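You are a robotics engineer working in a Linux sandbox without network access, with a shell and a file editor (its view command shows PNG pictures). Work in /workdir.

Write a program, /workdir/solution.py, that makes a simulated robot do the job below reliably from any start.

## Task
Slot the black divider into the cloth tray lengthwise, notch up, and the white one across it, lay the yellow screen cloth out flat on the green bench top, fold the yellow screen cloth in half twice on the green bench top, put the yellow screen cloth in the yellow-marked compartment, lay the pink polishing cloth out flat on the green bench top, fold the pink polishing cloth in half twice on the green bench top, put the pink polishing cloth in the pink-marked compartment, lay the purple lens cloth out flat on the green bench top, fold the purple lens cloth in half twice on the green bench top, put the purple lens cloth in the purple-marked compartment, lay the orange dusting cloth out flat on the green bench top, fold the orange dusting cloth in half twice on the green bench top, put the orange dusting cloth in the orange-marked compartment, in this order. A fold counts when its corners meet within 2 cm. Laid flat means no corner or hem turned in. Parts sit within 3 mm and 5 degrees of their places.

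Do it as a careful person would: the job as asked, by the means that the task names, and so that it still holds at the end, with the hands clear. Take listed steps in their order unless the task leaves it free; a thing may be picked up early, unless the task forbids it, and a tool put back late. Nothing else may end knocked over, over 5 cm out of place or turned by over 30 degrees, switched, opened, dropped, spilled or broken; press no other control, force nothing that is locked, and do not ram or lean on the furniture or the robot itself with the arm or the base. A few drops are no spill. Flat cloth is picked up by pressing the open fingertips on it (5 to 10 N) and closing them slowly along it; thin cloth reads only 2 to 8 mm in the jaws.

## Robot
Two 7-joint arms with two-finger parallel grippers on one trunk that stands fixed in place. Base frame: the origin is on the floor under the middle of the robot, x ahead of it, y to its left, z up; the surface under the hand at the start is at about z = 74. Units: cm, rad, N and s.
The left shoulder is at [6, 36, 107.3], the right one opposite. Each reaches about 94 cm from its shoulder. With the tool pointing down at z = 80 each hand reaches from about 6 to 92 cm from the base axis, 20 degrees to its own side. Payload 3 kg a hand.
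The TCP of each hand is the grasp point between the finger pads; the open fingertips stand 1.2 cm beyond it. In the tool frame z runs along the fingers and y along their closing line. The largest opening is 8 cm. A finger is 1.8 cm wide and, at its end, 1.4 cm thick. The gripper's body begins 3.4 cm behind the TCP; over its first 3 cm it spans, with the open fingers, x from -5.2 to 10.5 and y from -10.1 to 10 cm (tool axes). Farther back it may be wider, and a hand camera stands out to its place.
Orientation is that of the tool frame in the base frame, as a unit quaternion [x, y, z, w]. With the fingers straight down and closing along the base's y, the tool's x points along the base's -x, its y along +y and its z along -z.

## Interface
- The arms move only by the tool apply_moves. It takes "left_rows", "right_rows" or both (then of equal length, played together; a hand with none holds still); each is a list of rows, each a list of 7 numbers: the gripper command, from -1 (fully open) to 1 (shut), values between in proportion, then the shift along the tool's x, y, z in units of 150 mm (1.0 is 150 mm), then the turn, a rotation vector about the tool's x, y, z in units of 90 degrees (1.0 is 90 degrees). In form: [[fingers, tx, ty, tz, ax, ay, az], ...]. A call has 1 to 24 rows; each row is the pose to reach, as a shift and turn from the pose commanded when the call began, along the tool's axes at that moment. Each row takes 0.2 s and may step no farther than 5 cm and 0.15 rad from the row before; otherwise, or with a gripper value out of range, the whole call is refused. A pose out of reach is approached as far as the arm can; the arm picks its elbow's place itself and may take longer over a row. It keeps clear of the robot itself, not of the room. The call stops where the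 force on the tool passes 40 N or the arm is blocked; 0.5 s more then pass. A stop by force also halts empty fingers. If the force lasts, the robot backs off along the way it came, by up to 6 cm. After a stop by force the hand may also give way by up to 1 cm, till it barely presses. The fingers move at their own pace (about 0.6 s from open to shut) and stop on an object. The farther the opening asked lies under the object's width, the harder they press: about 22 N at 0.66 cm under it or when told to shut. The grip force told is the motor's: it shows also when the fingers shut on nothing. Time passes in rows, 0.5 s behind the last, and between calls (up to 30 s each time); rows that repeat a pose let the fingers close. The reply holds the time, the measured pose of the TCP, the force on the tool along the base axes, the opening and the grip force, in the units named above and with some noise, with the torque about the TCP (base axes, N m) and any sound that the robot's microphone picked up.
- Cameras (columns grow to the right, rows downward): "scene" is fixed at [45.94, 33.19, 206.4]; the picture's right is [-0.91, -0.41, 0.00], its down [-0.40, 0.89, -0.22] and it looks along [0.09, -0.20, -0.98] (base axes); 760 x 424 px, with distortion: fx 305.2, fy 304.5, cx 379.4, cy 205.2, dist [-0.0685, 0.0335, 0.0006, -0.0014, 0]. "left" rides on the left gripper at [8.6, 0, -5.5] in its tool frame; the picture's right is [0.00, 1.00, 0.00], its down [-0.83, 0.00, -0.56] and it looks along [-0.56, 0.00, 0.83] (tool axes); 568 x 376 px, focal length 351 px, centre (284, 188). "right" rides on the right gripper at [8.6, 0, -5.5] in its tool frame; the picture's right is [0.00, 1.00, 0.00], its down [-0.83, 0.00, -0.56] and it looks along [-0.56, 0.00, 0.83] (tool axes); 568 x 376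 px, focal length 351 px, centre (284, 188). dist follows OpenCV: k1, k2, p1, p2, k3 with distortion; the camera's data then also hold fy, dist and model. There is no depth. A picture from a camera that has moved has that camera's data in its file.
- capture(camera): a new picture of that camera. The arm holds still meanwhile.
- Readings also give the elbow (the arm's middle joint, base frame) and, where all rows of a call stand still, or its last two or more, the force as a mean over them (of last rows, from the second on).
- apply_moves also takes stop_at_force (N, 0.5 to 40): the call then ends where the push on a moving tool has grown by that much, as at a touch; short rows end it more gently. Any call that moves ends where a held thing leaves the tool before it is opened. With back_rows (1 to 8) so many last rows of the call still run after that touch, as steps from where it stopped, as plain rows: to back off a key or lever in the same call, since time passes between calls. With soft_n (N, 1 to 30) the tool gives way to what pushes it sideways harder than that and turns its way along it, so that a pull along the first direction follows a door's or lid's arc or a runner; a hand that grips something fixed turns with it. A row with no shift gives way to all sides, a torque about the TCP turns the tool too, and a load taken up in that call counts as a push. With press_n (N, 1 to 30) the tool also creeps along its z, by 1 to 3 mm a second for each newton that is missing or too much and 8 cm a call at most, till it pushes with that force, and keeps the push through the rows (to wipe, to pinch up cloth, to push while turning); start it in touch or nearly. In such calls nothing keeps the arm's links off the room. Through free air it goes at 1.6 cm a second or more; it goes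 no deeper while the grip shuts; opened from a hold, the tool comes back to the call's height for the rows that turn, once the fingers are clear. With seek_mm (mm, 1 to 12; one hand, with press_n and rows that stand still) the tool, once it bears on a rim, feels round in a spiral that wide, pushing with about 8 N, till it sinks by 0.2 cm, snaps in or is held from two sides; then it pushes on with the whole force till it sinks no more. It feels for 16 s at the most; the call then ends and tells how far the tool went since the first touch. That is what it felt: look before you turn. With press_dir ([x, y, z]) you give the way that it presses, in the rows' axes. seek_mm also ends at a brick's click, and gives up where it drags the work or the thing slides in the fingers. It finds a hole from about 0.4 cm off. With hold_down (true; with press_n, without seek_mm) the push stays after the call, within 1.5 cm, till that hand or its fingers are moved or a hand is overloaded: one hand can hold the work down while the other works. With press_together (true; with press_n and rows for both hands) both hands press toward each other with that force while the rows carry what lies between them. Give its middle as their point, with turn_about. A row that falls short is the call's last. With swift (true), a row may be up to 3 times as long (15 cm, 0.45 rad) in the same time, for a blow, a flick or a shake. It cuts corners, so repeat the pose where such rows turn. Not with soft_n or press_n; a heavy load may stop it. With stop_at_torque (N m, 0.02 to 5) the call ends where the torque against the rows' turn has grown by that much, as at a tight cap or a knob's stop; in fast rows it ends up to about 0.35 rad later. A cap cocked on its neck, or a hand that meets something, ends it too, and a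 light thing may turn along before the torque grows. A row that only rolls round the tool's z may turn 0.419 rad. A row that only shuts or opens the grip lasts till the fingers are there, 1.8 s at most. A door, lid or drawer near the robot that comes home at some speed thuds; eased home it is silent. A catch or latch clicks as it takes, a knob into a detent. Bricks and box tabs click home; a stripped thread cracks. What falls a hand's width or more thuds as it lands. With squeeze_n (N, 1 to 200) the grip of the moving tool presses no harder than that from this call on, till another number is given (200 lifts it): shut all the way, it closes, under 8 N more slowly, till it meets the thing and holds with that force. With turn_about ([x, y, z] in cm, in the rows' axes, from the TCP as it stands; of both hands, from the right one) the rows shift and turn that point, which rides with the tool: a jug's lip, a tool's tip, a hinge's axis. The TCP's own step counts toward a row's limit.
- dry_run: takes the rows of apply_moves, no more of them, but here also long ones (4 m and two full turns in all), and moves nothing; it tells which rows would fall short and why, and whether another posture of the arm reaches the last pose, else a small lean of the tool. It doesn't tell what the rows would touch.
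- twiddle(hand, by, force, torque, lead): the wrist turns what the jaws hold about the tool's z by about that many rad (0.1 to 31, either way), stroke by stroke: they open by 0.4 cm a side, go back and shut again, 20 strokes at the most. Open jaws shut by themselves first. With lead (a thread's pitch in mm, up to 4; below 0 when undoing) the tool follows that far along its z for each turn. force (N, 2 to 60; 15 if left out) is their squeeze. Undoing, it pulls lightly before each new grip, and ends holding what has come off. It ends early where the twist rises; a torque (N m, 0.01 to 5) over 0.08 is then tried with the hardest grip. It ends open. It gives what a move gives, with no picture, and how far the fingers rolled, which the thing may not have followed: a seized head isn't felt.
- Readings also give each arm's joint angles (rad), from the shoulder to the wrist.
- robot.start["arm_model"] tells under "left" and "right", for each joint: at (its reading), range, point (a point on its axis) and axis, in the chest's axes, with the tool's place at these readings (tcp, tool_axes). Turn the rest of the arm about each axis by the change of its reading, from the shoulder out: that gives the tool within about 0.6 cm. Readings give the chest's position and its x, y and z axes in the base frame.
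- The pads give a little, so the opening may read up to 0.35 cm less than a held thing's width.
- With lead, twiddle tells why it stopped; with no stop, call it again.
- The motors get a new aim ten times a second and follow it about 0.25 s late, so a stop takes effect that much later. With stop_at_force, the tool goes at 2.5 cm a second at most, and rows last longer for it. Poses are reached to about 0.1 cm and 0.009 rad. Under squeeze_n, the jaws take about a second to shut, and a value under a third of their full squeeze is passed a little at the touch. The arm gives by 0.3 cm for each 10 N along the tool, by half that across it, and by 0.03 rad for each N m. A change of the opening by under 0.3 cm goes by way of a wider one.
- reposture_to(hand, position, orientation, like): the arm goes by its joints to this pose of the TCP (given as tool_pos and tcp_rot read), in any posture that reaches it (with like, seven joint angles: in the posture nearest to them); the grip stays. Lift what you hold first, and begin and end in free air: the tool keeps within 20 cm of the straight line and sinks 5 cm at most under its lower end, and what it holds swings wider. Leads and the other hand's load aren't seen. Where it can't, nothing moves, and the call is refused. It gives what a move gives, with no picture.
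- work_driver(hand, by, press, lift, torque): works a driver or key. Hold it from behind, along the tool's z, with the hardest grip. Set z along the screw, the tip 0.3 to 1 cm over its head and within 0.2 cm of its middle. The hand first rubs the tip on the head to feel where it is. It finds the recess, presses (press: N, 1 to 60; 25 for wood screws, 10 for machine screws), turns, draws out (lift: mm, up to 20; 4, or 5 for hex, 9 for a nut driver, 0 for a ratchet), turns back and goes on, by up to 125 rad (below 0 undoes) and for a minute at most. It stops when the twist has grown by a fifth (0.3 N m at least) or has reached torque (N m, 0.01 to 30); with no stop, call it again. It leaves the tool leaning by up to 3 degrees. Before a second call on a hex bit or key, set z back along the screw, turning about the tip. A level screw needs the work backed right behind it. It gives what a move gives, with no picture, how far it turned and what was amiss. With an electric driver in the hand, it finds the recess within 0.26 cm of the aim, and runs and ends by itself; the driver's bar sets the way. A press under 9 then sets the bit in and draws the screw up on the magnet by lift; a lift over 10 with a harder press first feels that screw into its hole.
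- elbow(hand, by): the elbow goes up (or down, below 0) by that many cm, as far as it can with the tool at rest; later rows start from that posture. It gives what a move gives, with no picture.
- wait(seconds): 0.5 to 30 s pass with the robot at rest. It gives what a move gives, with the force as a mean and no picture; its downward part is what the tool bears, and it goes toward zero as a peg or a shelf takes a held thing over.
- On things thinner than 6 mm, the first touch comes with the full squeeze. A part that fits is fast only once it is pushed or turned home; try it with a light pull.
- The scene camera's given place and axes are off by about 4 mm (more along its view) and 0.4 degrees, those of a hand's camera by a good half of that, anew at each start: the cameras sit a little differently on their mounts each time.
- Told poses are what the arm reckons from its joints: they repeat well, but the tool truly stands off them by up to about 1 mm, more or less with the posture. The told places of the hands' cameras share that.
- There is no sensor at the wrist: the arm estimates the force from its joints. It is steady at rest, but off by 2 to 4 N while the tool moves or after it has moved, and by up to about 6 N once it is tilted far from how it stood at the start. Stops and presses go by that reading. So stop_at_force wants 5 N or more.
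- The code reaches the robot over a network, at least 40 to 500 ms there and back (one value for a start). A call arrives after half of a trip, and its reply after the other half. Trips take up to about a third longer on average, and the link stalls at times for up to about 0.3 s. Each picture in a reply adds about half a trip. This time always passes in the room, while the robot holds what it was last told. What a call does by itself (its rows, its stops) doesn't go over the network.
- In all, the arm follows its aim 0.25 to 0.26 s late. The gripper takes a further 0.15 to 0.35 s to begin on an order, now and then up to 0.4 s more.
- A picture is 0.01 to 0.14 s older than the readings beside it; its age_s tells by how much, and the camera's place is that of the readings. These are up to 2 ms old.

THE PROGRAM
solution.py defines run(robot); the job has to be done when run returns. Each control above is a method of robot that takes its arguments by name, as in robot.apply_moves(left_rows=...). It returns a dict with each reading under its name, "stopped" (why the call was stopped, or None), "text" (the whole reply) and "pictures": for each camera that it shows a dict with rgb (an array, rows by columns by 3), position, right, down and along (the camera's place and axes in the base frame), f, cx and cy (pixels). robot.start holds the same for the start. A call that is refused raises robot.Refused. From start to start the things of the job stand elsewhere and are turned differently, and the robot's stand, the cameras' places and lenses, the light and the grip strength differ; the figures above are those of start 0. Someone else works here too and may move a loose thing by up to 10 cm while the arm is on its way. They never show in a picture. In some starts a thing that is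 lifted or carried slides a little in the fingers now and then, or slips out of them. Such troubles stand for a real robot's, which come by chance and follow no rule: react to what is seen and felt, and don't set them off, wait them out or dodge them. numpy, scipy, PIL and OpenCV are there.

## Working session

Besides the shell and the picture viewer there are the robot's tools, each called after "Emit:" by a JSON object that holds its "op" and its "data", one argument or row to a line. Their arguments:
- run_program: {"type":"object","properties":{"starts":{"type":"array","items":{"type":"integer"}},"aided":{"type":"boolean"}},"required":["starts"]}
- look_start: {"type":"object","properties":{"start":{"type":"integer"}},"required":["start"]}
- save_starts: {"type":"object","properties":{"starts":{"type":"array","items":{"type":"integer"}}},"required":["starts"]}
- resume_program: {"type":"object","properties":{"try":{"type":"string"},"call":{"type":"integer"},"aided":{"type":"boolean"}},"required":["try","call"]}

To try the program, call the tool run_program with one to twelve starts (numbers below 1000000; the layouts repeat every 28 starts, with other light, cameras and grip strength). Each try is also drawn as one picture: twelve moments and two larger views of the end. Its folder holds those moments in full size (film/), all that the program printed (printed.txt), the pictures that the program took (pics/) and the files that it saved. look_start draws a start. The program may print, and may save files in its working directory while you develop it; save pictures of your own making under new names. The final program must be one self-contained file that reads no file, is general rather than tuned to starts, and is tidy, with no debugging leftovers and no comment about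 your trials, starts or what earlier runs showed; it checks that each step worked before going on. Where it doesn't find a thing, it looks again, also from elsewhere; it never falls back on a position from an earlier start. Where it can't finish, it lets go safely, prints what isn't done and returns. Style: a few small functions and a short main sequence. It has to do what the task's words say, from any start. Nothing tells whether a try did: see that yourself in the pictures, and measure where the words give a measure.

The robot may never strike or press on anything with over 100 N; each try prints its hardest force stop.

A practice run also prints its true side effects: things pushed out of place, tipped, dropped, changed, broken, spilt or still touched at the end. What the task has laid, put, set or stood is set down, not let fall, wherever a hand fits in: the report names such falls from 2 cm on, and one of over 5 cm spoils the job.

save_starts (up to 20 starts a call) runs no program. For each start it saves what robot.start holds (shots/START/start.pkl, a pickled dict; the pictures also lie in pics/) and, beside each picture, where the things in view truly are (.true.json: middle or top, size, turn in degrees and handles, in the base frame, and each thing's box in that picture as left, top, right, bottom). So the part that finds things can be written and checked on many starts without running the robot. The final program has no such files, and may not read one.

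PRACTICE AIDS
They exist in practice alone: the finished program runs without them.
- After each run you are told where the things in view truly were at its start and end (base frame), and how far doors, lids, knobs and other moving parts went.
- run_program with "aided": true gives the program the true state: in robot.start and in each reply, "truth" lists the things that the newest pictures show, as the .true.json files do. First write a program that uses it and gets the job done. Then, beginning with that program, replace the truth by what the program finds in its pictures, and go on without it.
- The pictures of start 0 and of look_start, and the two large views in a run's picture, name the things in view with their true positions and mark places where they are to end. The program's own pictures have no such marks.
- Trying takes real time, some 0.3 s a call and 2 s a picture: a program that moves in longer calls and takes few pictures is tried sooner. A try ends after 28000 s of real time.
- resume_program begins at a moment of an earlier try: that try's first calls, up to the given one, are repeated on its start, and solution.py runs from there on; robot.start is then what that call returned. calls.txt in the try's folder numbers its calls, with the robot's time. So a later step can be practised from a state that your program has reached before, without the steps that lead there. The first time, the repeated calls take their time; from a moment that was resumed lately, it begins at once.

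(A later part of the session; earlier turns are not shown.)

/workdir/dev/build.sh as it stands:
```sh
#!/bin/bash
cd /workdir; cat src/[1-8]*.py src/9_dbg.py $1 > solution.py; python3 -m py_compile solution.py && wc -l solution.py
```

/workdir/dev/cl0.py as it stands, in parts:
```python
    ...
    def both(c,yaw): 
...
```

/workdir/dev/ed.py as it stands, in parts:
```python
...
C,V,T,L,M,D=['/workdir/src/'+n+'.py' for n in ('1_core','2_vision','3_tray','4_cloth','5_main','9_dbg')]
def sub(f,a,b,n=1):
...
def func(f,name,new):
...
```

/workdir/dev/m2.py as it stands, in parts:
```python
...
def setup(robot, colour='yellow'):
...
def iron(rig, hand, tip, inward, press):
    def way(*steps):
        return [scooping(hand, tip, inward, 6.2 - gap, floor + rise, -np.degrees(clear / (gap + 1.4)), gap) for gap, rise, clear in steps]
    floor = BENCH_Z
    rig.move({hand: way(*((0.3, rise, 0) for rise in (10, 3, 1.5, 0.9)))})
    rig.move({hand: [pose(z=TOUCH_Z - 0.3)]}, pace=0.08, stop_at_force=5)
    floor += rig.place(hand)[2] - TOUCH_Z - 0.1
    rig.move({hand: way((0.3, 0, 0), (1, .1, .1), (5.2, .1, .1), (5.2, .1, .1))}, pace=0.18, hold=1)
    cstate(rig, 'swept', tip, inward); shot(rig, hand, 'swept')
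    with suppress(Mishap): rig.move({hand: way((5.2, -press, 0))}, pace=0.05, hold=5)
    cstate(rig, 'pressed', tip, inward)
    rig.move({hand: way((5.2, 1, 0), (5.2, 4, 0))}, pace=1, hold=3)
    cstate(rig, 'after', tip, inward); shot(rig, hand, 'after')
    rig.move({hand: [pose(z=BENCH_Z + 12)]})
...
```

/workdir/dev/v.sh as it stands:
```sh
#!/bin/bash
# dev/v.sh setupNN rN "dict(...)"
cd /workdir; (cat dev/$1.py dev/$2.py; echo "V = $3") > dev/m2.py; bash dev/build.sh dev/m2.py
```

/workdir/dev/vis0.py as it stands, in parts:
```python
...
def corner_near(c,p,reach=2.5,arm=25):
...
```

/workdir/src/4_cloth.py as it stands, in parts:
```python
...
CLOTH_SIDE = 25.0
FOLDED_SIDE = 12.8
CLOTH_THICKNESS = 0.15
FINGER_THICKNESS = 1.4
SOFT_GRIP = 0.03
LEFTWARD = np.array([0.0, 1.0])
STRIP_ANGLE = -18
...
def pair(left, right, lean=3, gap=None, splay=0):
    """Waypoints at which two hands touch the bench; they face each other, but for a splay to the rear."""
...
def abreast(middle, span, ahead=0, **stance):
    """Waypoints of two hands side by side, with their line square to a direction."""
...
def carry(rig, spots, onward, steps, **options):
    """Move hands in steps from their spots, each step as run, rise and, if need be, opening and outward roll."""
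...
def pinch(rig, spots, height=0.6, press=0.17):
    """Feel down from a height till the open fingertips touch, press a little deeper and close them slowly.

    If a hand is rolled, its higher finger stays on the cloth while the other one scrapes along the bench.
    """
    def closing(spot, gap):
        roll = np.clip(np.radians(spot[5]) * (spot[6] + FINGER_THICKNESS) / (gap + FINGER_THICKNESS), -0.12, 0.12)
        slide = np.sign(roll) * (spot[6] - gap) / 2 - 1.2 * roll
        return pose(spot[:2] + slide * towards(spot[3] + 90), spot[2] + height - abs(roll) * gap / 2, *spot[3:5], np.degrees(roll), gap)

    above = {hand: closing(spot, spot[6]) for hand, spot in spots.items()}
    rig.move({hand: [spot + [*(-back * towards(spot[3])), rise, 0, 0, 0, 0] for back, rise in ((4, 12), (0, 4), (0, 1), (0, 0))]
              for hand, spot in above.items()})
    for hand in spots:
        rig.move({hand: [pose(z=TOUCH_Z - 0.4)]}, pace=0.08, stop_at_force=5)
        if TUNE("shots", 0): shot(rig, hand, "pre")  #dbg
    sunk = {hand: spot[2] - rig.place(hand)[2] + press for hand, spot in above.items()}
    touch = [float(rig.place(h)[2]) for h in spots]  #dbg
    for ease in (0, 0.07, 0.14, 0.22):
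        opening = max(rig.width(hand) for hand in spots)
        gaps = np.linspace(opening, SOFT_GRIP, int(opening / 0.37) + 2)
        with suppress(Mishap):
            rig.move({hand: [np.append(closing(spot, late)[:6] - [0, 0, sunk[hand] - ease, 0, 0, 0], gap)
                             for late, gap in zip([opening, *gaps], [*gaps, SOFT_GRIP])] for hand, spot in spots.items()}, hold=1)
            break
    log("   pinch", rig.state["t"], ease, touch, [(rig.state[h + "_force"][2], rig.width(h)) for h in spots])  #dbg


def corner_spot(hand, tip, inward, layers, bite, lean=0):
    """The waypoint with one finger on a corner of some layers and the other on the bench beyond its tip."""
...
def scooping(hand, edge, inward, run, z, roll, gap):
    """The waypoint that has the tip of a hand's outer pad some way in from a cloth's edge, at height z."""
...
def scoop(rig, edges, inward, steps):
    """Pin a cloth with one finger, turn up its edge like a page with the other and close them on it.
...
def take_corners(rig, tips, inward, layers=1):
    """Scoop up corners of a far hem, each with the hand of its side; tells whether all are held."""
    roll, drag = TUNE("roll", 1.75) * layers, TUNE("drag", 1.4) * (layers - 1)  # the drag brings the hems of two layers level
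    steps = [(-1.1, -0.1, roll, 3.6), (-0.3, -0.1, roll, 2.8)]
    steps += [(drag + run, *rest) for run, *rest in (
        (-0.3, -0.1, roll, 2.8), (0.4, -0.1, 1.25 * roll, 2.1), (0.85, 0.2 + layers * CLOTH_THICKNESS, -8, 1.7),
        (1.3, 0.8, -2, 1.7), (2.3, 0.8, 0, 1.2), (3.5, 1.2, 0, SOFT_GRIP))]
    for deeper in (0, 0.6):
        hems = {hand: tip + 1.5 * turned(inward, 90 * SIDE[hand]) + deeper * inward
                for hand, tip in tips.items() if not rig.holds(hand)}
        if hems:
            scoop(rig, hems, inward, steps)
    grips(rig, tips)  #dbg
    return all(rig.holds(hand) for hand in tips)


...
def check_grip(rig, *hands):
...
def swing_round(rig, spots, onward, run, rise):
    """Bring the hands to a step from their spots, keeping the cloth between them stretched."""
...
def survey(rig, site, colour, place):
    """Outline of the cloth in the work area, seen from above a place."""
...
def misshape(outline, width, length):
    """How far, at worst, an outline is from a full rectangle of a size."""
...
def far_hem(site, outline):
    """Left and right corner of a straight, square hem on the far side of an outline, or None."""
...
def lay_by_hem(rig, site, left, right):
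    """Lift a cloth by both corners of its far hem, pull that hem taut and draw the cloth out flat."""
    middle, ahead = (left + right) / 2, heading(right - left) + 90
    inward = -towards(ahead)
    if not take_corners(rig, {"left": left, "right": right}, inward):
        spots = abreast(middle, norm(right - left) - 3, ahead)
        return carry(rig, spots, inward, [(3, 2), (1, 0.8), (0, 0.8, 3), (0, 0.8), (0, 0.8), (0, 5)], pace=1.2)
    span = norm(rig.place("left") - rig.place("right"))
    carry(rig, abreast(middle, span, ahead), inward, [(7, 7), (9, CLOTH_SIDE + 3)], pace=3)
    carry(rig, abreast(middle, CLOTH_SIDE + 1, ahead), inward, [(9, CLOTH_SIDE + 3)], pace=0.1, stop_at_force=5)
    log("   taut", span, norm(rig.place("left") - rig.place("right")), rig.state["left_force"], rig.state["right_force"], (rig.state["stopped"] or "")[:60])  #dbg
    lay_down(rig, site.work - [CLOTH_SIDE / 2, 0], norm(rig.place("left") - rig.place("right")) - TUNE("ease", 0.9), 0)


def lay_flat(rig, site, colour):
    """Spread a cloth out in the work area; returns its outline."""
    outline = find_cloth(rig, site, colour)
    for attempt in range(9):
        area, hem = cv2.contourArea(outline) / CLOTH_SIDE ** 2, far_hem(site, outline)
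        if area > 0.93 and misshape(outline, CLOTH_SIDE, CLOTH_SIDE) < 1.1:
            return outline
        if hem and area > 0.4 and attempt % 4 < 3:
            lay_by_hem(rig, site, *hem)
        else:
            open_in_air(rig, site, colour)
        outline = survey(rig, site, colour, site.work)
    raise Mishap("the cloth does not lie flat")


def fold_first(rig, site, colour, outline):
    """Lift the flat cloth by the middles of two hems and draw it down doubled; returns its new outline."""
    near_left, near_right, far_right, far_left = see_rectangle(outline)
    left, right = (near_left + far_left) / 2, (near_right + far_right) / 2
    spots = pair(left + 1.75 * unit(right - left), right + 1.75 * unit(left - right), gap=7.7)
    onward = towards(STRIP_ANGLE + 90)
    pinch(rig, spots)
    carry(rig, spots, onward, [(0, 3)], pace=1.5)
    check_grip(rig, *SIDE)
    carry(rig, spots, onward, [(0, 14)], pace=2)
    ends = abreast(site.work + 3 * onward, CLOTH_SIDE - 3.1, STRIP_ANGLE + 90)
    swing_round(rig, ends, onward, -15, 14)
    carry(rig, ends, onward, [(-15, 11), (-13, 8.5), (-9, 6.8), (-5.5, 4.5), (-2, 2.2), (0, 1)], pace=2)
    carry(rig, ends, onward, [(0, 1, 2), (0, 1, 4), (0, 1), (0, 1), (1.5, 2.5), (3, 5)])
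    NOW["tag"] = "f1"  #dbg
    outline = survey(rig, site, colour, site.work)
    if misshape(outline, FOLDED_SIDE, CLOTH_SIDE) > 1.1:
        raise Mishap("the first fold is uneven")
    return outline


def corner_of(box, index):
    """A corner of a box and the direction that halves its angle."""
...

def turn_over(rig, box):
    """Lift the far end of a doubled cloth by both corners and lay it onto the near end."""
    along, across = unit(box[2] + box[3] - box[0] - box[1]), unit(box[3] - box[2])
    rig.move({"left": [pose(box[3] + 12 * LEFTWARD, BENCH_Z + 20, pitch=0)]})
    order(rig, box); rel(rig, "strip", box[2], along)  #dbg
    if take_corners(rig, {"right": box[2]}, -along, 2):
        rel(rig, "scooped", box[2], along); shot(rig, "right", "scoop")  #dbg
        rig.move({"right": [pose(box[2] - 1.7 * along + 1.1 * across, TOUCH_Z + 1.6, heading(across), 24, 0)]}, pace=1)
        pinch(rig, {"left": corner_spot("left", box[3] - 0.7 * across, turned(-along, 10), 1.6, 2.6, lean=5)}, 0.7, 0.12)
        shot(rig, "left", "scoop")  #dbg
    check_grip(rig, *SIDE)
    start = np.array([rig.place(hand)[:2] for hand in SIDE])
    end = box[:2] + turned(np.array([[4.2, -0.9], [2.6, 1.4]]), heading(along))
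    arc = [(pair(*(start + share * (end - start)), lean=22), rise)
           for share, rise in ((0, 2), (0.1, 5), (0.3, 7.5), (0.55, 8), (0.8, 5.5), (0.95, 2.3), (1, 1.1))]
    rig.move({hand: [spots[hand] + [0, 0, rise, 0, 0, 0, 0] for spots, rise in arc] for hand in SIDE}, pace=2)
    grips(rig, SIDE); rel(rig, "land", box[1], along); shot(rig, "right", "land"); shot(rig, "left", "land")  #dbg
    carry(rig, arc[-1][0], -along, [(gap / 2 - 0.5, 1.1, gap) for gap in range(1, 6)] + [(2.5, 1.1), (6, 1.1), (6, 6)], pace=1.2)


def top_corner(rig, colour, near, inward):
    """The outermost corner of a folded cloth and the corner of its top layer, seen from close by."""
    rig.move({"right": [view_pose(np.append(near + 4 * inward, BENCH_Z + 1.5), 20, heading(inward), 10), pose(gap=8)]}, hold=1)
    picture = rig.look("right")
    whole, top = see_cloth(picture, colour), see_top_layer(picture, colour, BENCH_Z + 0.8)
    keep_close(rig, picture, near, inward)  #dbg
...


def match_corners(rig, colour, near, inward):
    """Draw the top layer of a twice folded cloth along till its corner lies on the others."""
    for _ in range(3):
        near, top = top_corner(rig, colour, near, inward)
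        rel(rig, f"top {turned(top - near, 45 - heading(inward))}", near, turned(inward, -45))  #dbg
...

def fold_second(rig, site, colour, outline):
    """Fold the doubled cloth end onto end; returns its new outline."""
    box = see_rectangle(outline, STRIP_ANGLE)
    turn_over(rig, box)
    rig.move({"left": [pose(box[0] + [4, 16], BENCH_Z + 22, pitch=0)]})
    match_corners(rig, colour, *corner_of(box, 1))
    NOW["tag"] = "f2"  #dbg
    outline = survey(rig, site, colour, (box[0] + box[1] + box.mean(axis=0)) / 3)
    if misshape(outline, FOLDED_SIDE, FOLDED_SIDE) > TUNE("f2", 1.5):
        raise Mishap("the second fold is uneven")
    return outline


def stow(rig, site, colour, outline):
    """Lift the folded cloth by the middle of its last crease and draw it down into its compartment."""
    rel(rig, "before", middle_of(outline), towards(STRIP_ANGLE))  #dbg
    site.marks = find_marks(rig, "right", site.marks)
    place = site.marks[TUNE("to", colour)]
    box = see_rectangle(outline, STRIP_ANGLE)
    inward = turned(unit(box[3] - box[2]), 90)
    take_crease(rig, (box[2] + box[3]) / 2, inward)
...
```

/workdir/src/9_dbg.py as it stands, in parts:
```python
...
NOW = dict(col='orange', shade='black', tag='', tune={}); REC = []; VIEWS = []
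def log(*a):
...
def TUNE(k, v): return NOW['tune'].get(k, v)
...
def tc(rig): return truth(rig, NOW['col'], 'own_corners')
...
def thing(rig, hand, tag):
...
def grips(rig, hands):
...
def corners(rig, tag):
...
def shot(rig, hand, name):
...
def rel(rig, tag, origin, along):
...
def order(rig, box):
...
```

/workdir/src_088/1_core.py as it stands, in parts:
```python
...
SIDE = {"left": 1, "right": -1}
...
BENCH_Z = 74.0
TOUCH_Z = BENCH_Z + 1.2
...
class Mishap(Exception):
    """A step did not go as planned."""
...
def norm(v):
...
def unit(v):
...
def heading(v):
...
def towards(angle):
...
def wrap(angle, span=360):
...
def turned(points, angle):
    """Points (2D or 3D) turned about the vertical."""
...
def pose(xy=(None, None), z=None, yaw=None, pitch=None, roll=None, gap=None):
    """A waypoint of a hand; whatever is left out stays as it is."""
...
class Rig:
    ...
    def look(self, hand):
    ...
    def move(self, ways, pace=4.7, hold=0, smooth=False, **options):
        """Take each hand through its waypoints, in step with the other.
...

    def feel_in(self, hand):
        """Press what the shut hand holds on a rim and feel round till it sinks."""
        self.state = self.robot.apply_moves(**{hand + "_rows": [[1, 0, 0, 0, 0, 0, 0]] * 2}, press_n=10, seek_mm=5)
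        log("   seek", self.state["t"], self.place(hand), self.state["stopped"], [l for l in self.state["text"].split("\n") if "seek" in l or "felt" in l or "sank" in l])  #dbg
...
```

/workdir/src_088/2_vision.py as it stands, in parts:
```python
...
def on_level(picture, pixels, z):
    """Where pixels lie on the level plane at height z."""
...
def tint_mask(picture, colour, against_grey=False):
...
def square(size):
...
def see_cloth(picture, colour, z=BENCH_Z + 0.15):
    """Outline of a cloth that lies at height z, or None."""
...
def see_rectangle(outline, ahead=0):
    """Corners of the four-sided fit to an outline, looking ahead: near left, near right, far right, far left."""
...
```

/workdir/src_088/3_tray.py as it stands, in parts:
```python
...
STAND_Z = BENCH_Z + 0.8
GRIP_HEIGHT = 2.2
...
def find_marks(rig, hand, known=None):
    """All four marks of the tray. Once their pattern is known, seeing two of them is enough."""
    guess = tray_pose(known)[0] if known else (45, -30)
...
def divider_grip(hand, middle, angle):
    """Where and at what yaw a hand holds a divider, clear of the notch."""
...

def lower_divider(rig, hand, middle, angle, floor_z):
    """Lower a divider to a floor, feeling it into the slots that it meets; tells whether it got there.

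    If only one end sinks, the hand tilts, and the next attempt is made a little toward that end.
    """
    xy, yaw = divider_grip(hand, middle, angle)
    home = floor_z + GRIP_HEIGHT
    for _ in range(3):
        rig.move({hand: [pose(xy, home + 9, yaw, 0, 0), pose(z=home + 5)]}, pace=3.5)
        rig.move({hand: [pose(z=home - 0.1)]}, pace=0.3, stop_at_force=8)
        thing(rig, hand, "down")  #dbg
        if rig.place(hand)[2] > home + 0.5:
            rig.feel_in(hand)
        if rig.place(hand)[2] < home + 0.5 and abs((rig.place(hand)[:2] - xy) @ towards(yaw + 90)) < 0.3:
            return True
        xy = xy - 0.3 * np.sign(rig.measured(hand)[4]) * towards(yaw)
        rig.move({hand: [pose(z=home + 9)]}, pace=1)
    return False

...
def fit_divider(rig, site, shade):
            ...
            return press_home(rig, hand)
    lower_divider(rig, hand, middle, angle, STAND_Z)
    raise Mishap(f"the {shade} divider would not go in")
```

```bash
cd /workdir; cat dev/ed.py; cp -r src src_098; cat > /tmp/e.py <<'P'
exec(open('dev/ed.py').read())
sub(C,'''    def feel_in(self, hand):''','''    def feel_down(self, hand):
        """Lower a hand slowly till it touches; returns its height."""
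        self.move({hand: [pose(z=TOUCH_Z - 0.4)]}, pace=0.08, stop_at_force=5)
        return self.place(hand)[2]

    def feel_in(self, hand):''')
sub(C,'press_n=10, seek_mm=5','press_n=10, seek_mm=4')
sub(L,'''    for hand in spots:
        rig.move({hand: [pose(z=TOUCH_Z - 0.4)]}, pace=0.08, stop_at_force=5)
        if TUNE("shots", 0): shot(rig, hand, "pre")  #dbg
    sunk = {hand: spot[2] - rig.place(hand)[2] + press for hand, spot in above.items()}
''','''    sunk = {hand: spot[2] - rig.feel_down(hand) + press for hand, spot in above.items()}
''')
sub(L,"for hand, spot in spots.items()}, hold=1)\n            break","for hand, spot in spots.items()}, hold=3)\n            break")
sub(L,'''        rig.move({hand: [pose(z=TOUCH_Z - 0.3)]}, pace=0.08, stop_at_force=5)
        floor[hand] += rig.place(hand)[2] - way''','''        floor[hand] += rig.feel_down(hand) - way''')
sub(L,"tip + 1.5 * turned(inward, 90 * SIDE[hand])","tip + TUNE(\"inset\", 0.9) * turned(inward, 90 * SIDE[hand])")
sub(L,"spots = abreast(middle, norm(right - left) - 3, ahead)","spots = abreast(middle, norm(right - left) - 2, ahead)")
func(L,'slide','''def iron(rig, edges, dwell=1):
    """Pin a cloth with one finger and wipe it flat with the other, out to an edge.

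    Each hand is given a point of the edge and the direction inward from there.
    """
    def way(hand, *steps):
        return [scooping(hand, *edges[hand], run, floor[hand] + rise, -np.degrees(slant / (gap + FINGER_THICKNESS)), gap)
                for run, rise, slant, gap in steps]

    floor = dict.fromkeys(edges, BENCH_Z)
    rig.move({hand: way(hand, (0, 12, 0, 0.3), (5, 5, 0, 0.3), (5, 1.6, 0, 0.3), (5, 1, 0, 0.3)) for hand in edges})
    for hand in edges:
        floor[hand] += rig.feel_down(hand) - TOUCH_Z - 0.08
    with suppress(Mishap):
        rig.move({hand: way(hand, (5, 0, 0, 0.3), (4.3, 0.1, 0.1, 1), (1.3, 0.1, 0.1, 3.8), (1.1, 0, 0, 3.8)) for hand in edges},
                 pace=0.2, hold=dwell)
    log("   iron", rig.state["t"], {h: (round(float(floor[h]), 2), rig.state[h + "_force"]) for h in edges}, rig.state["stopped"])  #dbg
    rig.move({hand: way(hand, (1.1, 1, 0, 3.8), (1.1, 4, 0, 3.8), (-3, 12, 0, 3.8)) for hand in edges})


def pat(rig, hand, xy, yaw, shift=(0, 0)):
    """Press the shut fingertips on a cloth and draw its top layer along by a shift; returns the height felt."""
    rig.move({hand: [pose(xy, TOUCH_Z + 5, yaw, 0, 0, 0.2), pose(z=TOUCH_Z + 1.4)]}, pace=3, hold=1)
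    z = rig.feel_down(hand)
    rig.move({hand: [pose(z=z - 0.08), pose(xy + shift), pose(), pose(z=z + 0.5)]}, pace=0.5)
    rig.move({hand: [pose(z=TOUCH_Z + 5)]})
    return z


def layers_missing(rig, box, index):
    """How many layers fewer the right hand feels at the very corner of a folded cloth than farther in."""
    tip, inward = corner_of(box, index)
    yaw = wrap(heading(inward) + 45 - 75, 90) + 75
    beyond = turned(np.sign(turned(inward, -yaw)) * (TUNE("lap", 1.6) - np.array([0.9, 1.5])), yaw)
    heights = [pat(rig, "right", tip + beyond + run * inward, yaw) for run in (4, 0)]
    log("   felt", np.array(heights) - TOUCH_Z); rel(rig, "felt", tip, turned(inward, -45))  #dbg
    return (heights[0] - heights[1]) / CLOTH_THICKNESS
''')
sub(L,'''        area, hem = cv2.contourArea(outline) / CLOTH_SIDE ** 2, far_hem(site, outline)
        if area > 0.93 and misshape(outline, CLOTH_SIDE, CLOTH_SIDE) < 1.1:
            return outline
        if hem and area > 0.4 and attempt % 4 < 3:''','''        if cv2.contourArea(outline) > 0.87 * CLOTH_SIDE ** 2:
            outline = smooth_out(rig, site, colour, outline)
            if misshape(outline, CLOTH_SIDE, CLOTH_SIDE) < 0.8:
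                return outline
        hem = far_hem(site, outline)
        if hem and cv2.contourArea(outline) > 0.4 * CLOTH_SIDE ** 2 and attempt % 6 < 5:''')
sub(L,'''def lay_flat(''','''def smooth_out(rig, site, colour, outline):
    """Wipe out the corners of a spread cloth, two opposite ones at a time; returns its new outline."""
    box = see_rectangle(outline)
    for left, right in ((0, 2), (3, 1)):
        iron(rig, {"left": corner_of(box, left), "right": corner_of(box, right)})
    return survey(rig, site, colour, site.work)


def lay_flat(''')
sub(L,"gap=7.7)","gap=TUNE(\"g1\", 4.8))")
sub(L,'''    carry(rig, spots, onward, [(0, 14)], pace=2)
    ends = abreast(site.work + 3 * onward, CLOTH_SIDE - 3.1, STRIP_ANGLE + 90)
    swing_round(rig, ends, onward, -15, 14)
    carry(rig, ends, onward, [(-15, 11), (-13, 8.5), (-9, 6.8), (-5.5, 4.5), (-2, 2.2), (0, 1)], pace=2)
    carry(rig, ends, onward, [(0, 1, 2), (0, 1, 4), (0, 1), (0, 1), (1.5, 2.5), (3, 5)])
''','''    carry(rig, spots, onward, [(0, 14)], pace=2)
    ends = abreast(site.work + 3 * onward, CLOTH_SIDE - 3.3, STRIP_ANGLE + 90)
    swing_round(rig, ends, onward, -17, 14)
    corners(rig, "doubled")  #dbg
    carry(rig, ends, onward, [(-17, 11), (-15, 9.2), (-10, 7.5), (-5.5, 4.5), (-2, 2.2), (0, 1)], pace=2)
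    wipe = [(2.5, 1.3), (3.3, 1), (4, 0.5), (4.1, 0.35), (4.1, 0.35), (4.1, 1.3), (4.1, 5)]
    carry(rig, ends, onward, [(gap / 2 - 0.5, 1, gap) for gap in (1, 2, 3, 4, 4)] + wipe, pace=1.2)
''')
sub(L,'''    if misshape(outline, FOLDED_SIDE, CLOTH_SIDE) > 1.1:''','''    if misshape(outline, CLOTH_SIDE / 2, CLOTH_SIDE) > TUNE("f1", 1.1):''')
func(L,'turn_over','''def corner_near(rig, hand, colour, tip, inward):
    """Where a hand's camera now sees a corner that lies on the bench."""
    picture = rig.look(hand)
    cloth = on_level(picture, np.argwhere(cv2.morphologyEx(tint_mask(picture, colour), cv2.MORPH_OPEN, square(5)))[:, ::-1], BENCH_Z + 0.3)
    cloth = cloth[norm(cloth - tip) < 5]
    if not len(cloth):
        raise Mishap("the cloth has slid away")
    return cloth[np.argmin(cloth @ inward)]


def turn_over(rig, colour, box):
    """Lift the far end of a doubled cloth by both corners and lay it onto the near end."""
    def arc(corners, *steps):
        end = corners + turned(np.array(TUNE("land", [[3.4, -0.9], [2.4, 0.9]])), heading(along))
        spots = [(pair(*(start + share * (end - start)), lean=22), rise) for share, rise in steps]
        rig.move({hand: [both[hand] + [0, 0, rise, 0, 0, 0, 0] for both, rise in spots] for hand in SIDE}, pace=2)
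        return spots[-1][0]

    along, across = unit(box[2] + box[3] - box[0] - box[1]), unit(box[3] - box[2])
    rig.move({"left": [pose(box[3] + 12 * LEFTWARD, BENCH_Z + 20, pitch=0)]})
    order(rig, box); rel(rig, "strip", box[2], along)  #dbg
    if take_corners(rig, {"right": box[2]}, -along, 2):
        rel(rig, "scooped", box[2], along); shot(rig, "right", "scoop")  #dbg
        rig.move({"right": [pose(box[2] - 1.7 * along + 0.8 * across, TOUCH_Z + 1.6, heading(across), 24, 0)]}, pace=1)
        pinch(rig, {"left": corner_spot("left", box[3] - 0.7 * across, turned(-along, 10), 1.6, 2.6, lean=5)}, 0.7, 0.12)
        shot(rig, "left", "scoop")  #dbg
    check_grip(rig, *SIDE)
    start = np.array([rig.place(hand)[:2] for hand in SIDE])
    arc(box[:2], (0.03, 2), (0.12, 5), (0.3, 7.5), (0.55, 8), (0.75, 6))
    ends = np.array([corner_near(rig, hand, colour, *corner_of(box, index)) for index, hand in enumerate(SIDE)])
    log("   ends moved", turned(ends - box[:2], -heading(along)).round(1).tolist()); shot(rig, "right", "aim"); shot(rig, "left", "aim")  #dbg
    spots = arc(ends, (0.95, 2.3), (1, 1.1))
    grips(rig, SIDE); rel(rig, "land", box[1], along)  #dbg
    carry(rig, spots, -along, [(gap / 2 - 0.5, 1.1, gap) for gap in range(1, 6)] + [(2.5, 1.1), (6, 1.1), (6, 6)], pace=1.2)
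''')
func(L,'top_corner','')
func(L,'match_corners','')
func(L,'fold_second','''def fold_second(rig, site, colour, outline):
    """Fold the doubled cloth end onto end and press the crease; returns its new outline."""
    box = see_rectangle(outline, STRIP_ANGLE)
    turn_over(rig, colour, box)
    NOW["tag"] = "f2"  #dbg
    place = (box[0] + box[1] + 2 * box.mean(axis=0)) / 4
    outline = survey(rig, site, colour, place)
    box = see_rectangle(outline, STRIP_ANGLE)
    along = unit(box[2] + box[3] - box[0] - box[1])
    misshape(outline, FOLDED_SIDE, FOLDED_SIDE); rel(rig, "laid", box[1], along)  #dbg
    rig.move({"left": [pose(place + 22 * LEFTWARD, BENCH_Z + 30, pitch=0)]})
    for share in (0.2, 0.5, 0.8):
        z = pat(rig, "right", box[2] + share * (box[3] - box[2]) - 1 * along, heading(along))
        rel(rig, f"pressed {z - TOUCH_Z:.2f}", box[1], along)  #dbg
    layers_missing(rig, box, 1)
    outline = survey(rig, site, colour, box.mean(axis=0))
    if misshape(outline, FOLDED_SIDE, FOLDED_SIDE) > TUNE("f2", 1.5):
        raise Mishap("the second fold is uneven")
    return outline
''')
func(V,'see_top_layer','')
func(T,'lower_divider','''def lower_divider(rig, hand, middle, angle, floor_z):
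    """Lower a divider to a floor, jiggling and feeling it into the slots that it meets; tells whether it got there."""
    xy, yaw = divider_grip(hand, middle, angle)
    home = floor_z + GRIP_HEIGHT
    rig.move({hand: [pose(xy, home + 9, yaw, 0, 0), pose(z=home + 5)]}, pace=3.5)
    jiggle = [pose(xy + 0.25 * towards(yaw + 45 * step), home + 3.9 - 0.04 * step) for step in range(36)]
    rig.move({hand: [pose(z=home + 4)] + jiggle + [pose(xy), pose(z=home - 0.1)]}, pace=0.3, stop_at_force=8)
    thing(rig, hand, "down")  #dbg
    height = np.inf
    while home + 0.5 < rig.place(hand)[2] < height - 0.3:
        height = rig.place(hand)[2]
        rig.feel_in(hand)
        thing(rig, hand, "sought")  #dbg
    if rig.place(hand)[2] < home + 0.5:
        return True
    rig.move({hand: [pose(z=home + 9)]}, pace=1)
    return False
''')
sub(T,"    for _ in range(3):\n        site.marks = find_marks(rig, hand, site.marks)","    for _ in range(8):\n        site.marks = find_marks(rig, hand, site.marks)")
sub(T,'''    lower_divider(rig, hand, middle, angle, STAND_Z)
''','''    if lower_divider(rig, hand, middle, angle, STAND_Z):
        rig.move({hand: [pose(gap=3), pose(), pose(), pose(z=BENCH_Z + 14)]})
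''')
sub(T,"seeing two of them is enough","seeing some of them is enough")
P
python3 /tmp/e.py; cat > dev/r16.py <<'P'
def run(robot):
  try:
    rig, site = setup(robot); colour = 'yellow'; NOW['tune'].update(V)
    outline = see_cloth(rig.look('left'), colour); NOW['tag'] = 'lay'
    if V.get('iron'): outline = smooth_out(rig, site, colour, outline); misshape(outline, 25, 25)
    if cv2.contourArea(outline) > 450:
        outline = fold_first(rig, site, colour, outline)
        if V.get('feel1'):
            rig.move({"left": [pose(site.work + 22 * LEFTWARD, BENCH_Z + 30, pitch=0)]})
            layers_missing(rig, see_rectangle(outline, STRIP_ANGLE), 1)
    outline = fold_second(rig, site, colour, outline)
    if V.get('laps'): rig.move({"left": [pose(site.work + 22 * LEFTWARD, BENCH_Z + 30, pitch=0)]})
    for lap in V.get('laps', []):
        NOW['tune']['lap'] = lap; layers_missing(rig, see_rectangle(outline, STRIP_ANGLE), 1)
    stow(rig, site, colour, outline)
  except Exception: log(traceback.format_exc()[-300:])
P
bash dev/v.sh setup32 r16 "dict(iron=1,feel1=1,f1=2,f2=3,laps=[0.7])"
```

```text
import re
C,V,T,L,M,D=['/workdir/src/'+n+'.py' for n in ('1_core','2_vision','3_tray','4_cloth','5_main','9_dbg')]
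def sub(f,a,b,n=1):
    s=open(f).read(); assert a in s,(f,a); open(f,'w').write(s.replace(a,b) if n==0 else s.replace(a,b,n))
def func(f,name,new):
    s=open(f).read(); m=re.search(r'^def '+name+r'\(.*?(?=^\n\n|\Z)',s,re.S|re.M); assert m,name
    open(f,'w').write(s[:m.start()]+new.lstrip('\n')+s[m.end()+(0 if new else 2):])
1274 solution.py
```

Emit:
{"op": "resume_program", "data": {
  "try": "081_start32",
  "call": 128,
  "aided": true
}}

```text
start 32: the program ran to its end; ended at 539 s after 101 calls; force stops 0; side effects: none; picture: runs/101_start32/film.png
truly, at the start (base frame, cm): black divider middle [68.6, 5.7, 76.5], turned -80.0 degrees; white divider middle [73.8, 6.6, 76.5], turned -80.0 degrees; yellow screen cloth middle [35.2, 27.4, 75.7], its own corners [[38.9, 26.5, 74.1], [34.3, 35.1, 74.1], [31.3, 21.8, 74.6], [36.6, 16.1, 74.2]], 22% lying open; green bench top top [63.0, 2.5, 74.0], turned 90.0 degrees; yellow-marked compartment top [36.3, -22.8, 74.4], turned -90.0 degrees; pink polishing cloth middle [37.8, 51.6, 75.8], its own corners [[39.9, 44.9, 74.1], [32.3, 53.0, 74.1], [33.4, 63.5, 74.1], [42.4, 48.2, 74.2]], 38% lying open; pink-marked compartment top [53.7, -22.8, 74.4], turned -90.0 degrees; purple lens cloth middle [59.2, 52.7, 75.5], its own corners [[61.9, 57.5, 74.1], [56.0, 63.1, 74.1], [49.4, 58.6, 75.8], [58.7, 49.1, 74.1]], 38% lying open; purple-marked compartment top [36.3, -39.2, 74.4], turned -90.0 degrees; orange dusting cloth middle [64.5, 19.1, 77.4], its own corners [[62.5, 12.9, 74.9], [57.1, 19.4, 74.1], [61.9, 18.4, 78.7], [74.6, 16.9, 77.0]], 23% lying open; orange-marked compartment top [53.7, -39.2, 74.4], turned -90.0 degrees; divider stand middle [71.2, 6.1, 75.0], turned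 -80.0 degrees; cloth tray middle [45.0, -31.0, 76.0], turned -90.0 degrees
truly, at the end (base frame, cm): black divider middle [68.6, 5.8, 76.5], turned -80.0 degrees; white divider middle [73.7, 6.6, 76.5], turned -80.0 degrees; yellow screen cloth middle [36.5, -22.1, 74.9], its own corners [[30.3, -17.8, 75.1], [31.3, -16.5, 75.1], [33.2, -14.9, 77.0], [31.4, -14.9, 75.2]], 29% lying open; green bench top top [63.0, 2.5, 74.0], turned 90.0 degrees; yellow-marked compartment top [36.3, -22.8, 74.4], turned -90.0 degrees; pink polishing cloth middle [37.8, 51.6, 75.8], its own corners [[39.9, 44.9, 74.1], [32.3, 53.0, 74.1], [33.4, 63.5, 74.1], [42.4, 48.2, 74.2]], 38% lying open; pink-marked compartment top [53.7, -22.8, 74.4], turned -90.0 degrees; purple lens cloth middle [59.2, 52.7, 75.5], its own corners [[61.9, 57.5, 74.1], [56.0, 63.1, 74.1], [49.4, 58.6, 75.8], [58.7, 49.1, 74.1]], 38% lying open; purple-marked compartment top [36.3, -39.2, 74.4], turned -90.0 degrees; orange dusting cloth middle [84.3, 33.4, 76.1], its own corners [[79.6, 31.6, 74.1], [77.7, 32.6, 74.1], [78.4, 37.2, 74.2], [85.6, 31.7, 74.1]], 25% lying open; orange-marked compartment top [53.7, -39.2, 74.4], turned -90.0 degrees; cloth tray middle [45.0, -31.0, 76.0], turned -90.0 degrees
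```

```bash
cd /workdir; bash dev/two.sh
```

```text
   iron 313.9 {'left': (74.14, [-1.7, 2.0, 3.0]), 'right': (74.05, [-2.5, 1.5, 4.4])} None
   iron 332.6 {'left': (74.16, [-1.8, 0.6, 0.9]), 'right': (74.03, [0.3, 1.7, 5.2])} None
 survey yellow lay t 340.1 area 621 (1.0, 74.6) [24.7 24.9 25.3 25.4 35.2 35.7]
  shape [25.18 24.03 25.17 25.31] blunt 0.24 ragged 0.22
   pinch 355.1 0 [75.5, 75.4] [(3.9, 0.26), (4.7, 0.23)]
   grips 0.26 27.4 [ 1.7 10.4  3.4] 0.23 28.0 [  2.3 -10.4   3.5]
   grips 0.26 27.3 [ 2.   1.2 12.2] 0.23 28.4 [ 2.3  0.7 12.2]
   corners doubled [[56.3, -9.7, 76.9], [55.4, -10.8, 76.9], [31.8, -3.4, 76.7], [32.5, -1.5, 76.8]]
 survey yellow f1 t 373.5 area 315 (0.52, 74.8) [ 0.3  0.7 24.8 24.9 25.4 25.4]
  shape [12.4  25.23 12.48 25.28] blunt 0.23 ragged 0.25
   felt [0.26 0.26]
   rel felt [[25.4, -0.0, 0.1], [24.8, -0.2, 0.5], [0.1, -0.2, 0.5], [-0.0, -0.1, 0.2]] 25.4
   rel strip [[0.2, -0.1, 0.1], [-0.4, -0.3, 0.5], [-25.1, -0.2, 0.5], [-25.3, -0.0, 0.2]] 25.4
   scoop 410.6 {'right': (73.98, 0.26)}
   grips 0.26 28.0 [ 0.7 -0.   0.6]
   rel scooped [[-4.9, 0.3, 1.8], [-4.9, -0.0, 2.3], [-25.2, -0.1, 0.6], [-25.3, -0.0, 0.2]] 20.5
   pinch 421.4 0 [75.46] [(5.3, 0.18)]
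   grips 0.18 27.6 [-10.9  -1.3   1. ] 0.26 28.4 [ 0.7 -0.1  0.7]
   ends moved [[-0.1, 0.0], [0.1, -0.3]]
   grips 0.18 28.0 [-10.2   0.3   5. ] 0.26 27.4 [0.9 0.1 0.2]
   rel land [[2.7, 0.3, 1.5], [2.5, -0.2, 1.9], [-0.2, 0.1, 0.7], [-0.0, -0.1, 0.1]] 3.1
 survey yellow f2 t 439.4 area 157 (0.27, 75.8) [0.4 0.6 1.  1.  1.5 1.6]
  shape [12.42 12.62 12.75 12.41] blunt 0.32 ragged 0.25
   rel laid [[1.2, -0.1, 1.0], [0.8, -0.3, 0.7], [-0.2, -0.2, 0.4], [-0.0, -0.2, 0.1]] 1.6
   rel pressed 0.60 [[1.0, -0.2, 1.0], [0.8, -0.3, 0.7], [-0.2, -0.2, 0.3], [-0.0, -0.2, 0.1]] 1.4
   rel pressed 0.71 [[1.0, -0.2, 0.9], [0.7, -0.3, 0.7], [-0.2, -0.2, 0.3], [-0.0, -0.2, 0.1]] 1.4
   rel pressed 0.69 [[1.0, -0.2, 1.0], [0.7, -0.3, 0.7], [-0.2, -0.2, 0.3], [-0.0, -0.2, 0.1]] 1.4
   felt [0.47 0.49]
   rel felt [[0.9, -0.2, 1.0], [0.7, -0.3, 0.6], [-0.2, -0.2, 0.3], [-0.0, -0.2, 0.1]] 1.4
 survey yellow f2 t 485.8 area 159 (0.27, 75.7) [0.3 0.5 0.8 0.9 1.3 1.4]
  shape [12.54 12.66 12.77 12.47] blunt 0.27 ragged 0.18
   felt [0.5  0.31]
   rel felt [[1.0, -0.1, 1.0], [0.7, -0.2, 0.6], [-0.1, -0.1, 0.3], [0.0, -0.1, 0.1]] 1.3
   rel before [[-5.4, -6.3, 1.0], [-5.7, -6.4, 0.6], [-6.5, -6.2, 0.3], [-6.4, -6.3, 0.1]] 1.3
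   scoop 522.8 {'right': (73.99, 0.26)}
   grips 0.26 7.2 [ 5.5  0.8 12.1]
   rel hang [[-1.2, -5.2, 6.4], [-0.8, -4.4, 5.2], [-0.7, -3.5, 2.2], [1.3, -4.7, 3.4]] 4.6
   rel drape [[-4.8, -5.8, 1.2], [-6.1, -4.8, 1.1], [-7.8, -3.0, 3.0], [-7.8, -4.7, 1.2]] 4.5
 survey yellow in t 538.5 area 171 (0.29, 77.0) [1.6 1.6 2.5 3.1 3.1 4.5]
   rel stowed [[-4.9, -5.9, 1.1], [-6.2, -4.9, 1.1], [-7.8, -3.0, 3.0], [-7.8, -4.8, 1.2]] 4.5
  shape [13.6  12.45 13.53 12.9 ] blunt 0.82 ragged 0.81
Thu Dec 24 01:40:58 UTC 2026
```

View /workdir/view/a.png

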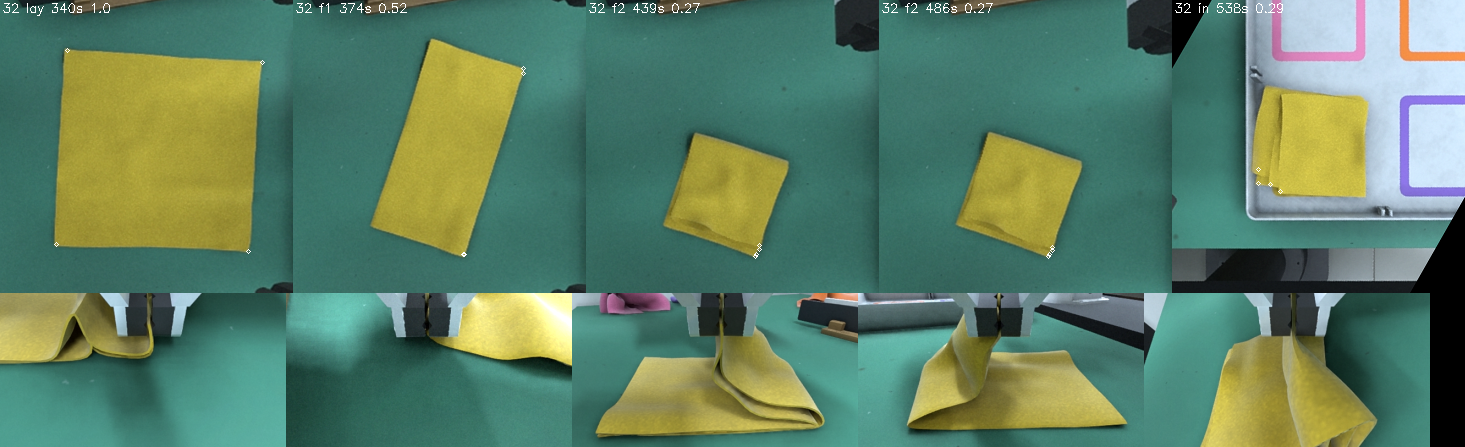

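```bash
cd /workdir
cat > /tmp/e.py <<'P'
exec(open('dev/ed.py').read())
sub(L,"[[3.4, -0.9], [2.4, 0.9]]","[[3.2, -0.9], [1.8, 0.9]]")
P
python3 /tmp/e.py; cat > dev/r17.py <<'P'
def layers_missing(*a): return 0
S = dict(
 A=[(-1.1, -0.1, 4, 4.4), (-0.3, -0.1, 4, 3.6), (0.4, -0.1, 5, 2.9), (0.8, 0.9, -8, 2.4), (1.5, 1.1, -2, 2.2), (2.8, 0.9, 6, 1.5), (4.2, 1.0, 6, SOFT_GRIP)],
 B=[(-1.1, -0.1, 3.6, 5.2), (-0.3, -0.1, 4.4, 4.4), (0.3, -0.1, 4.4, 4.4), (1.0, -0.1, 5, 3.7), (1.45, 0.9, -6, 3.3), (2.2, 1.2, -2, 2.8), (3.6, 1.0, 4, 1.8), (5.2, 1.1, 4, SOFT_GRIP)])
def trial(rig, site, colour, outline, side, steps):
    box = see_rectangle(outline, STRIP_ANGLE); c = np.array(tc(rig)['own_corners'])
    a, b = box[side], box[side - 3]; middle = (a + b) / 2; inward = turned(unit(b - a), 90)
    rig.move({"left": [pose(middle + 26 * LEFTWARD, BENCH_Z + 30, pitch=0)]})
    rel(rig, 'before', middle, inward)
    scoop(rig, {"right": middle}, inward, steps); shot(rig, 'right', 'sc')
    rig.move({"right": [scooping("right", middle, inward, run, BENCH_Z + rise, 0, SOFT_GRIP) for run, rise in ((5, 4),)]}, pace=1.5); shot(rig, 'right', 'up')
    rig.move({"right": [scooping("right", middle, inward, run, BENCH_Z + rise, 0, SOFT_GRIP) for run, rise in ((7, 9), (12, 15))]}, pace=1.5)
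    grips(rig, ['right']); rel(rig, 'hang', rig.place('right')[:2], inward); shot(rig, 'right', 'hang')
    rig.move({"right": [scooping("right", middle, inward, run, BENCH_Z + rise, 0, gap) for run, rise, gap in
        ((20, 14, SOFT_GRIP), (18, 11.4, SOFT_GRIP), (13, 10, SOFT_GRIP), (8, 7, SOFT_GRIP), (3, 2.5, SOFT_GRIP), (1.5, 1, SOFT_GRIP), (1, 1, 1), (0, 1, 2), (0, 1, 2), (0, 1, 2), (-1, 1.2, 2), (-2, 1, 2), (-2, 5, 2))]}, pace=2)
    rel(rig, 'laid', middle, inward)
    return survey(rig, site, colour, box.mean(0))
def run(robot):
  try:
    rig, site = setup(robot); colour = 'yellow'; NOW['tune'].update(V)
    outline = see_cloth(rig.look('left'), colour); NOW['tag'] = 'lay'
    if cv2.contourArea(outline) > 450: outline = fold_first(rig, site, colour, outline)
    if cv2.contourArea(outline) > 250: outline = fold_second(rig, site, colour, outline)
    for side, name in V['seq']:
        log(side, name); outline = trial(rig, site, colour, outline, side, S[name])
  except Exception: log(traceback.format_exc()[-300:])
P
bash dev/v.sh setup32 r17 "dict(f1=2,f2=3,seq=[(2,'A'),(2,'A'),(0,'B')])"
```

```text
1284 solution.py
```

Emit:
{"op": "resume_program", "data": {
  "try": "081_start32",
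  "call": 128,
  "aided": true
}}

```text
start 32: the program ran to its end; ended at 499 s after 91 calls; force stops 0; side effects: none; picture: runs/102_start32/film.png
truly, at the start (base frame, cm): black divider middle [68.6, 5.7, 76.5], turned -80.0 degrees; white divider middle [73.8, 6.6, 76.5], turned -80.0 degrees; yellow screen cloth middle [35.2, 27.4, 75.7], its own corners [[38.9, 26.5, 74.1], [34.3, 35.1, 74.1], [31.3, 21.8, 74.6], [36.6, 16.1, 74.2]], 22% lying open; green bench top top [63.0, 2.5, 74.0], turned 90.0 degrees; yellow-marked compartment top [36.3, -22.8, 74.4], turned -90.0 degrees; pink polishing cloth middle [37.8, 51.6, 75.8], its own corners [[39.9, 44.9, 74.1], [32.3, 53.0, 74.1], [33.4, 63.5, 74.1], [42.4, 48.2, 74.2]], 38% lying open; pink-marked compartment top [53.7, -22.8, 74.4], turned -90.0 degrees; purple lens cloth middle [59.2, 52.7, 75.5], its own corners [[61.9, 57.5, 74.1], [56.0, 63.1, 74.1], [49.4, 58.6, 75.8], [58.7, 49.1, 74.1]], 38% lying open; purple-marked compartment top [36.3, -39.2, 74.4], turned -90.0 degrees; orange dusting cloth middle [64.5, 19.1, 77.4], its own corners [[62.5, 12.9, 74.9], [57.1, 19.4, 74.1], [61.9, 18.4, 78.7], [74.6, 16.9, 77.0]], 23% lying open; orange-marked compartment top [53.7, -39.2, 74.4], turned -90.0 degrees; divider stand middle [71.2, 6.1, 75.0], turned -80.0 degrees; cloth tray middle [45.0, -31.0, 76.0], turned -90.0 degrees
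truly, at the end (base frame, cm): black divider middle [68.6, 5.8, 76.5], turned -80.0 degrees; white divider middle [73.7, 6.6, 76.5], turned -80.0 degrees; yellow screen cloth middle [38.1, 8.8, 75.3], its own corners [[34.7, -0.6, 74.5], [31.2, 7.5, 75.3], [31.8, 7.1, 74.1], [42.7, 3.6, 74.1]], 28% lying open; green bench top top [63.0, 2.5, 74.0], turned 90.0 degrees; yellow-marked compartment top [36.3, -22.8, 74.4], turned -90.0 degrees; pink polishing cloth middle [37.8, 51.6, 75.8], its own corners [[39.9, 44.9, 74.1], [32.3, 53.0, 74.1], [33.4, 63.5, 74.1], [42.4, 48.2, 74.2]], 38% lying open; pink-marked compartment top [53.7, -22.8, 74.4], turned -90.0 degrees; purple lens cloth middle [59.2, 52.7, 75.5], its own corners [[61.9, 57.5, 74.1], [56.0, 63.1, 74.1], [49.4, 58.6, 75.8], [58.7, 49.1, 74.1]], 38% lying open; orange dusting cloth middle [84.3, 33.4, 76.1], its own corners [[79.6, 31.6, 74.1], [77.7, 32.6, 74.1], [78.4, 37.2, 74.2], [85.6, 31.7, 74.1]], 25% lying open; orange-marked compartment top [53.7, -39.2, 74.4], turned -90.0 degrees; cloth tray middle [45.0, -31.0, 76.0], turned -90.0 degrees
```

```bash
cd /workdir; bash dev/two.sh
```

```text
   pinch 315.4 0 [75.47, 75.41] [(6.5, 0.26), (4.7, 0.23)]
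   grips 0.26 28.8 [ 0.8 10.4  3.3] 0.23 27.5 [ 2.9 -8.6  3.5]
   grips 0.26 27.8 [ 1.2  1.3 12.2] 0.23 28.0 [ 3.3 -0.7 10.4]
   corners doubled [[56.8, -9.9, 78.7], [54.4, -10.2, 75.4], [31.2, -3.0, 77.0], [33.3, -1.5, 76.9]]
 survey yellow f1 t 333.6 area 328 (0.55, 75.5) [ 1.3  3.9 23.3 24.5 25.4 26.7]
  shape [12.04 25.69 13.45 25.66] blunt 1.25 ragged 1.04
   rel strip [[-1.3, -0.4, 0.1], [0.8, 2.9, 0.1], [-25.8, 0.6, 0.2], [-24.6, 0.6, 0.1]] 26.7
   scoop 350.4 {'right': (73.98, 0.18)}
   grips 0.18 27.9 [ 0.1 -0.1  1.8]
   rel scooped [[-4.8, 0.8, 0.6], [0.8, 2.9, 0.3], [-25.8, 0.6, 0.2], [-24.6, 0.6, 0.1]] 26.7
   pinch 360.2 0 [75.45] [(4.8, 0.18)]
   grips 0.18 27.9 [-9.1  1.5  2. ] 0.18 28.0 [ 0.2 -0.1  1.8]
   ends moved [[-1.2, -1.8], [0.2, -0.6]]
   grips 0.18 27.4 [-7.2  0.2  4.8] 0.18 28.0 [ 0.2 -0.2  1.9]
   rel land [[2.3, 0.9, 0.6], [2.1, 1.0, 5.3], [0.1, -0.7, 0.3], [1.1, -0.1, 0.1]] 5.7
 survey yellow f2 t 383.2 area 157 (0.26, 76.9) [1.5 1.6 1.9 2.  2.1 2.7]
  shape [12.11 12.81 13.47 12.1 ] blunt 1.00 ragged 0.63
   rel laid [[1.7, 0.4, 2.0], [0.2, 0.9, 1.8], [-0.1, -0.2, 0.1], [1.0, 0.7, 0.1]] 2.7
   rel pressed 1.25 [[1.8, 0.4, 1.9], [0.2, 1.0, 1.9], [-0.1, -0.2, 0.1], [1.0, 0.7, 0.1]] 2.7
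   rel pressed 0.41 [[2.2, 0.1, 1.9], [1.0, 0.4, 2.3], [-0.1, -0.2, 0.1], [1.0, 0.7, 0.1]] 3.0
   rel pressed 0.36 [[2.2, 0.3, 1.9], [1.2, 0.6, 2.2], [-0.1, -0.2, 0.1], [1.0, 0.7, 0.1]] 3.0
 survey yellow f2 t 412.1 area 165 (0.28, 76.4) [1.1 1.5 2.1 2.2 2.6 3. ]
  shape [12.45 13.41 13.39 12.56] blunt 1.23 ragged 0.91
2 A
   rel before [[11.0, 5.0, 1.9], [12.0, 4.7, 2.2], [13.4, 5.4, 0.1], [12.2, 4.5, 0.1]] 3.0
   scoop 425.8 {'right': (74.01, 0.0)}
   grips 0.0 21.8 [ 4.7 -0.2 14.4]
   rel hang [[-0.5, 5.3, 1.8], [-0.2, 4.7, 1.8], [1.4, 5.4, 0.1], [0.2, 4.5, 0.1]] 2.5
   rel laid [[11.5, 5.3, 1.8], [11.8, 4.7, 1.8], [13.4, 5.4, 0.1], [12.2, 4.5, 0.1]] 2.5
 survey yellow f2 t 439.5 area 166 (0.28, 76.5) [0.7 1.5 1.7 2.  2.4 2.5]
2 A
   rel before [[11.4, 5.5, 1.8], [11.6, 4.8, 1.8], [13.2, 5.6, 0.1], [12.0, 4.7, 0.1]] 2.5
   scoop 453.4 {'right': (74.01, 0.39)}
   grips 0.21 5.4 [ 6.5 -1.5 10.7]
   rel hang [[1.4, 6.4, 1.2], [-1.5, 6.5, 5.5], [2.4, 5.4, 0.1], [-3.6, 5.9, 2.4]] 6.7
   rel laid [[13.9, 4.8, 1.4], [4.4, 9.6, 0.2], [14.4, 5.2, 0.1], [5.5, 4.8, 0.1]] 10.9
 survey yellow f2 t 467.5 area 152 (0.27, 78.4) [ 1.5  5.   8.5  8.9 10.7 10.9]
0 B
   rel before [[4.6, -6.8, 1.4], [14.8, -3.5, 0.2], [4.6, -7.4, 0.1], [10.6, -0.9, 0.1]] 10.9
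   scoop 484.5 {'right': (74.22, 0.44)}
   grips 0.42 28.1 [6.  0.2 3.6]
   rel hang [[-0.1, -6.0, 12.7], [1.9, -4.1, 3.7], [-1.8, -6.3, 12.2], [-0.6, 2.5, 6.4]] 10.6
   rel laid [[0.8, -6.4, 1.3], [9.6, -7.2, 0.5], [1.5, -6.1, 0.1], [9.8, 1.8, 0.1]] 12.2
 survey yellow f2 t 499.2 area 165 (0.28, 78.9) [ 1.4  8.2  8.9  9.  11.4 12.2]
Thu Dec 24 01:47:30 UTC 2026
```

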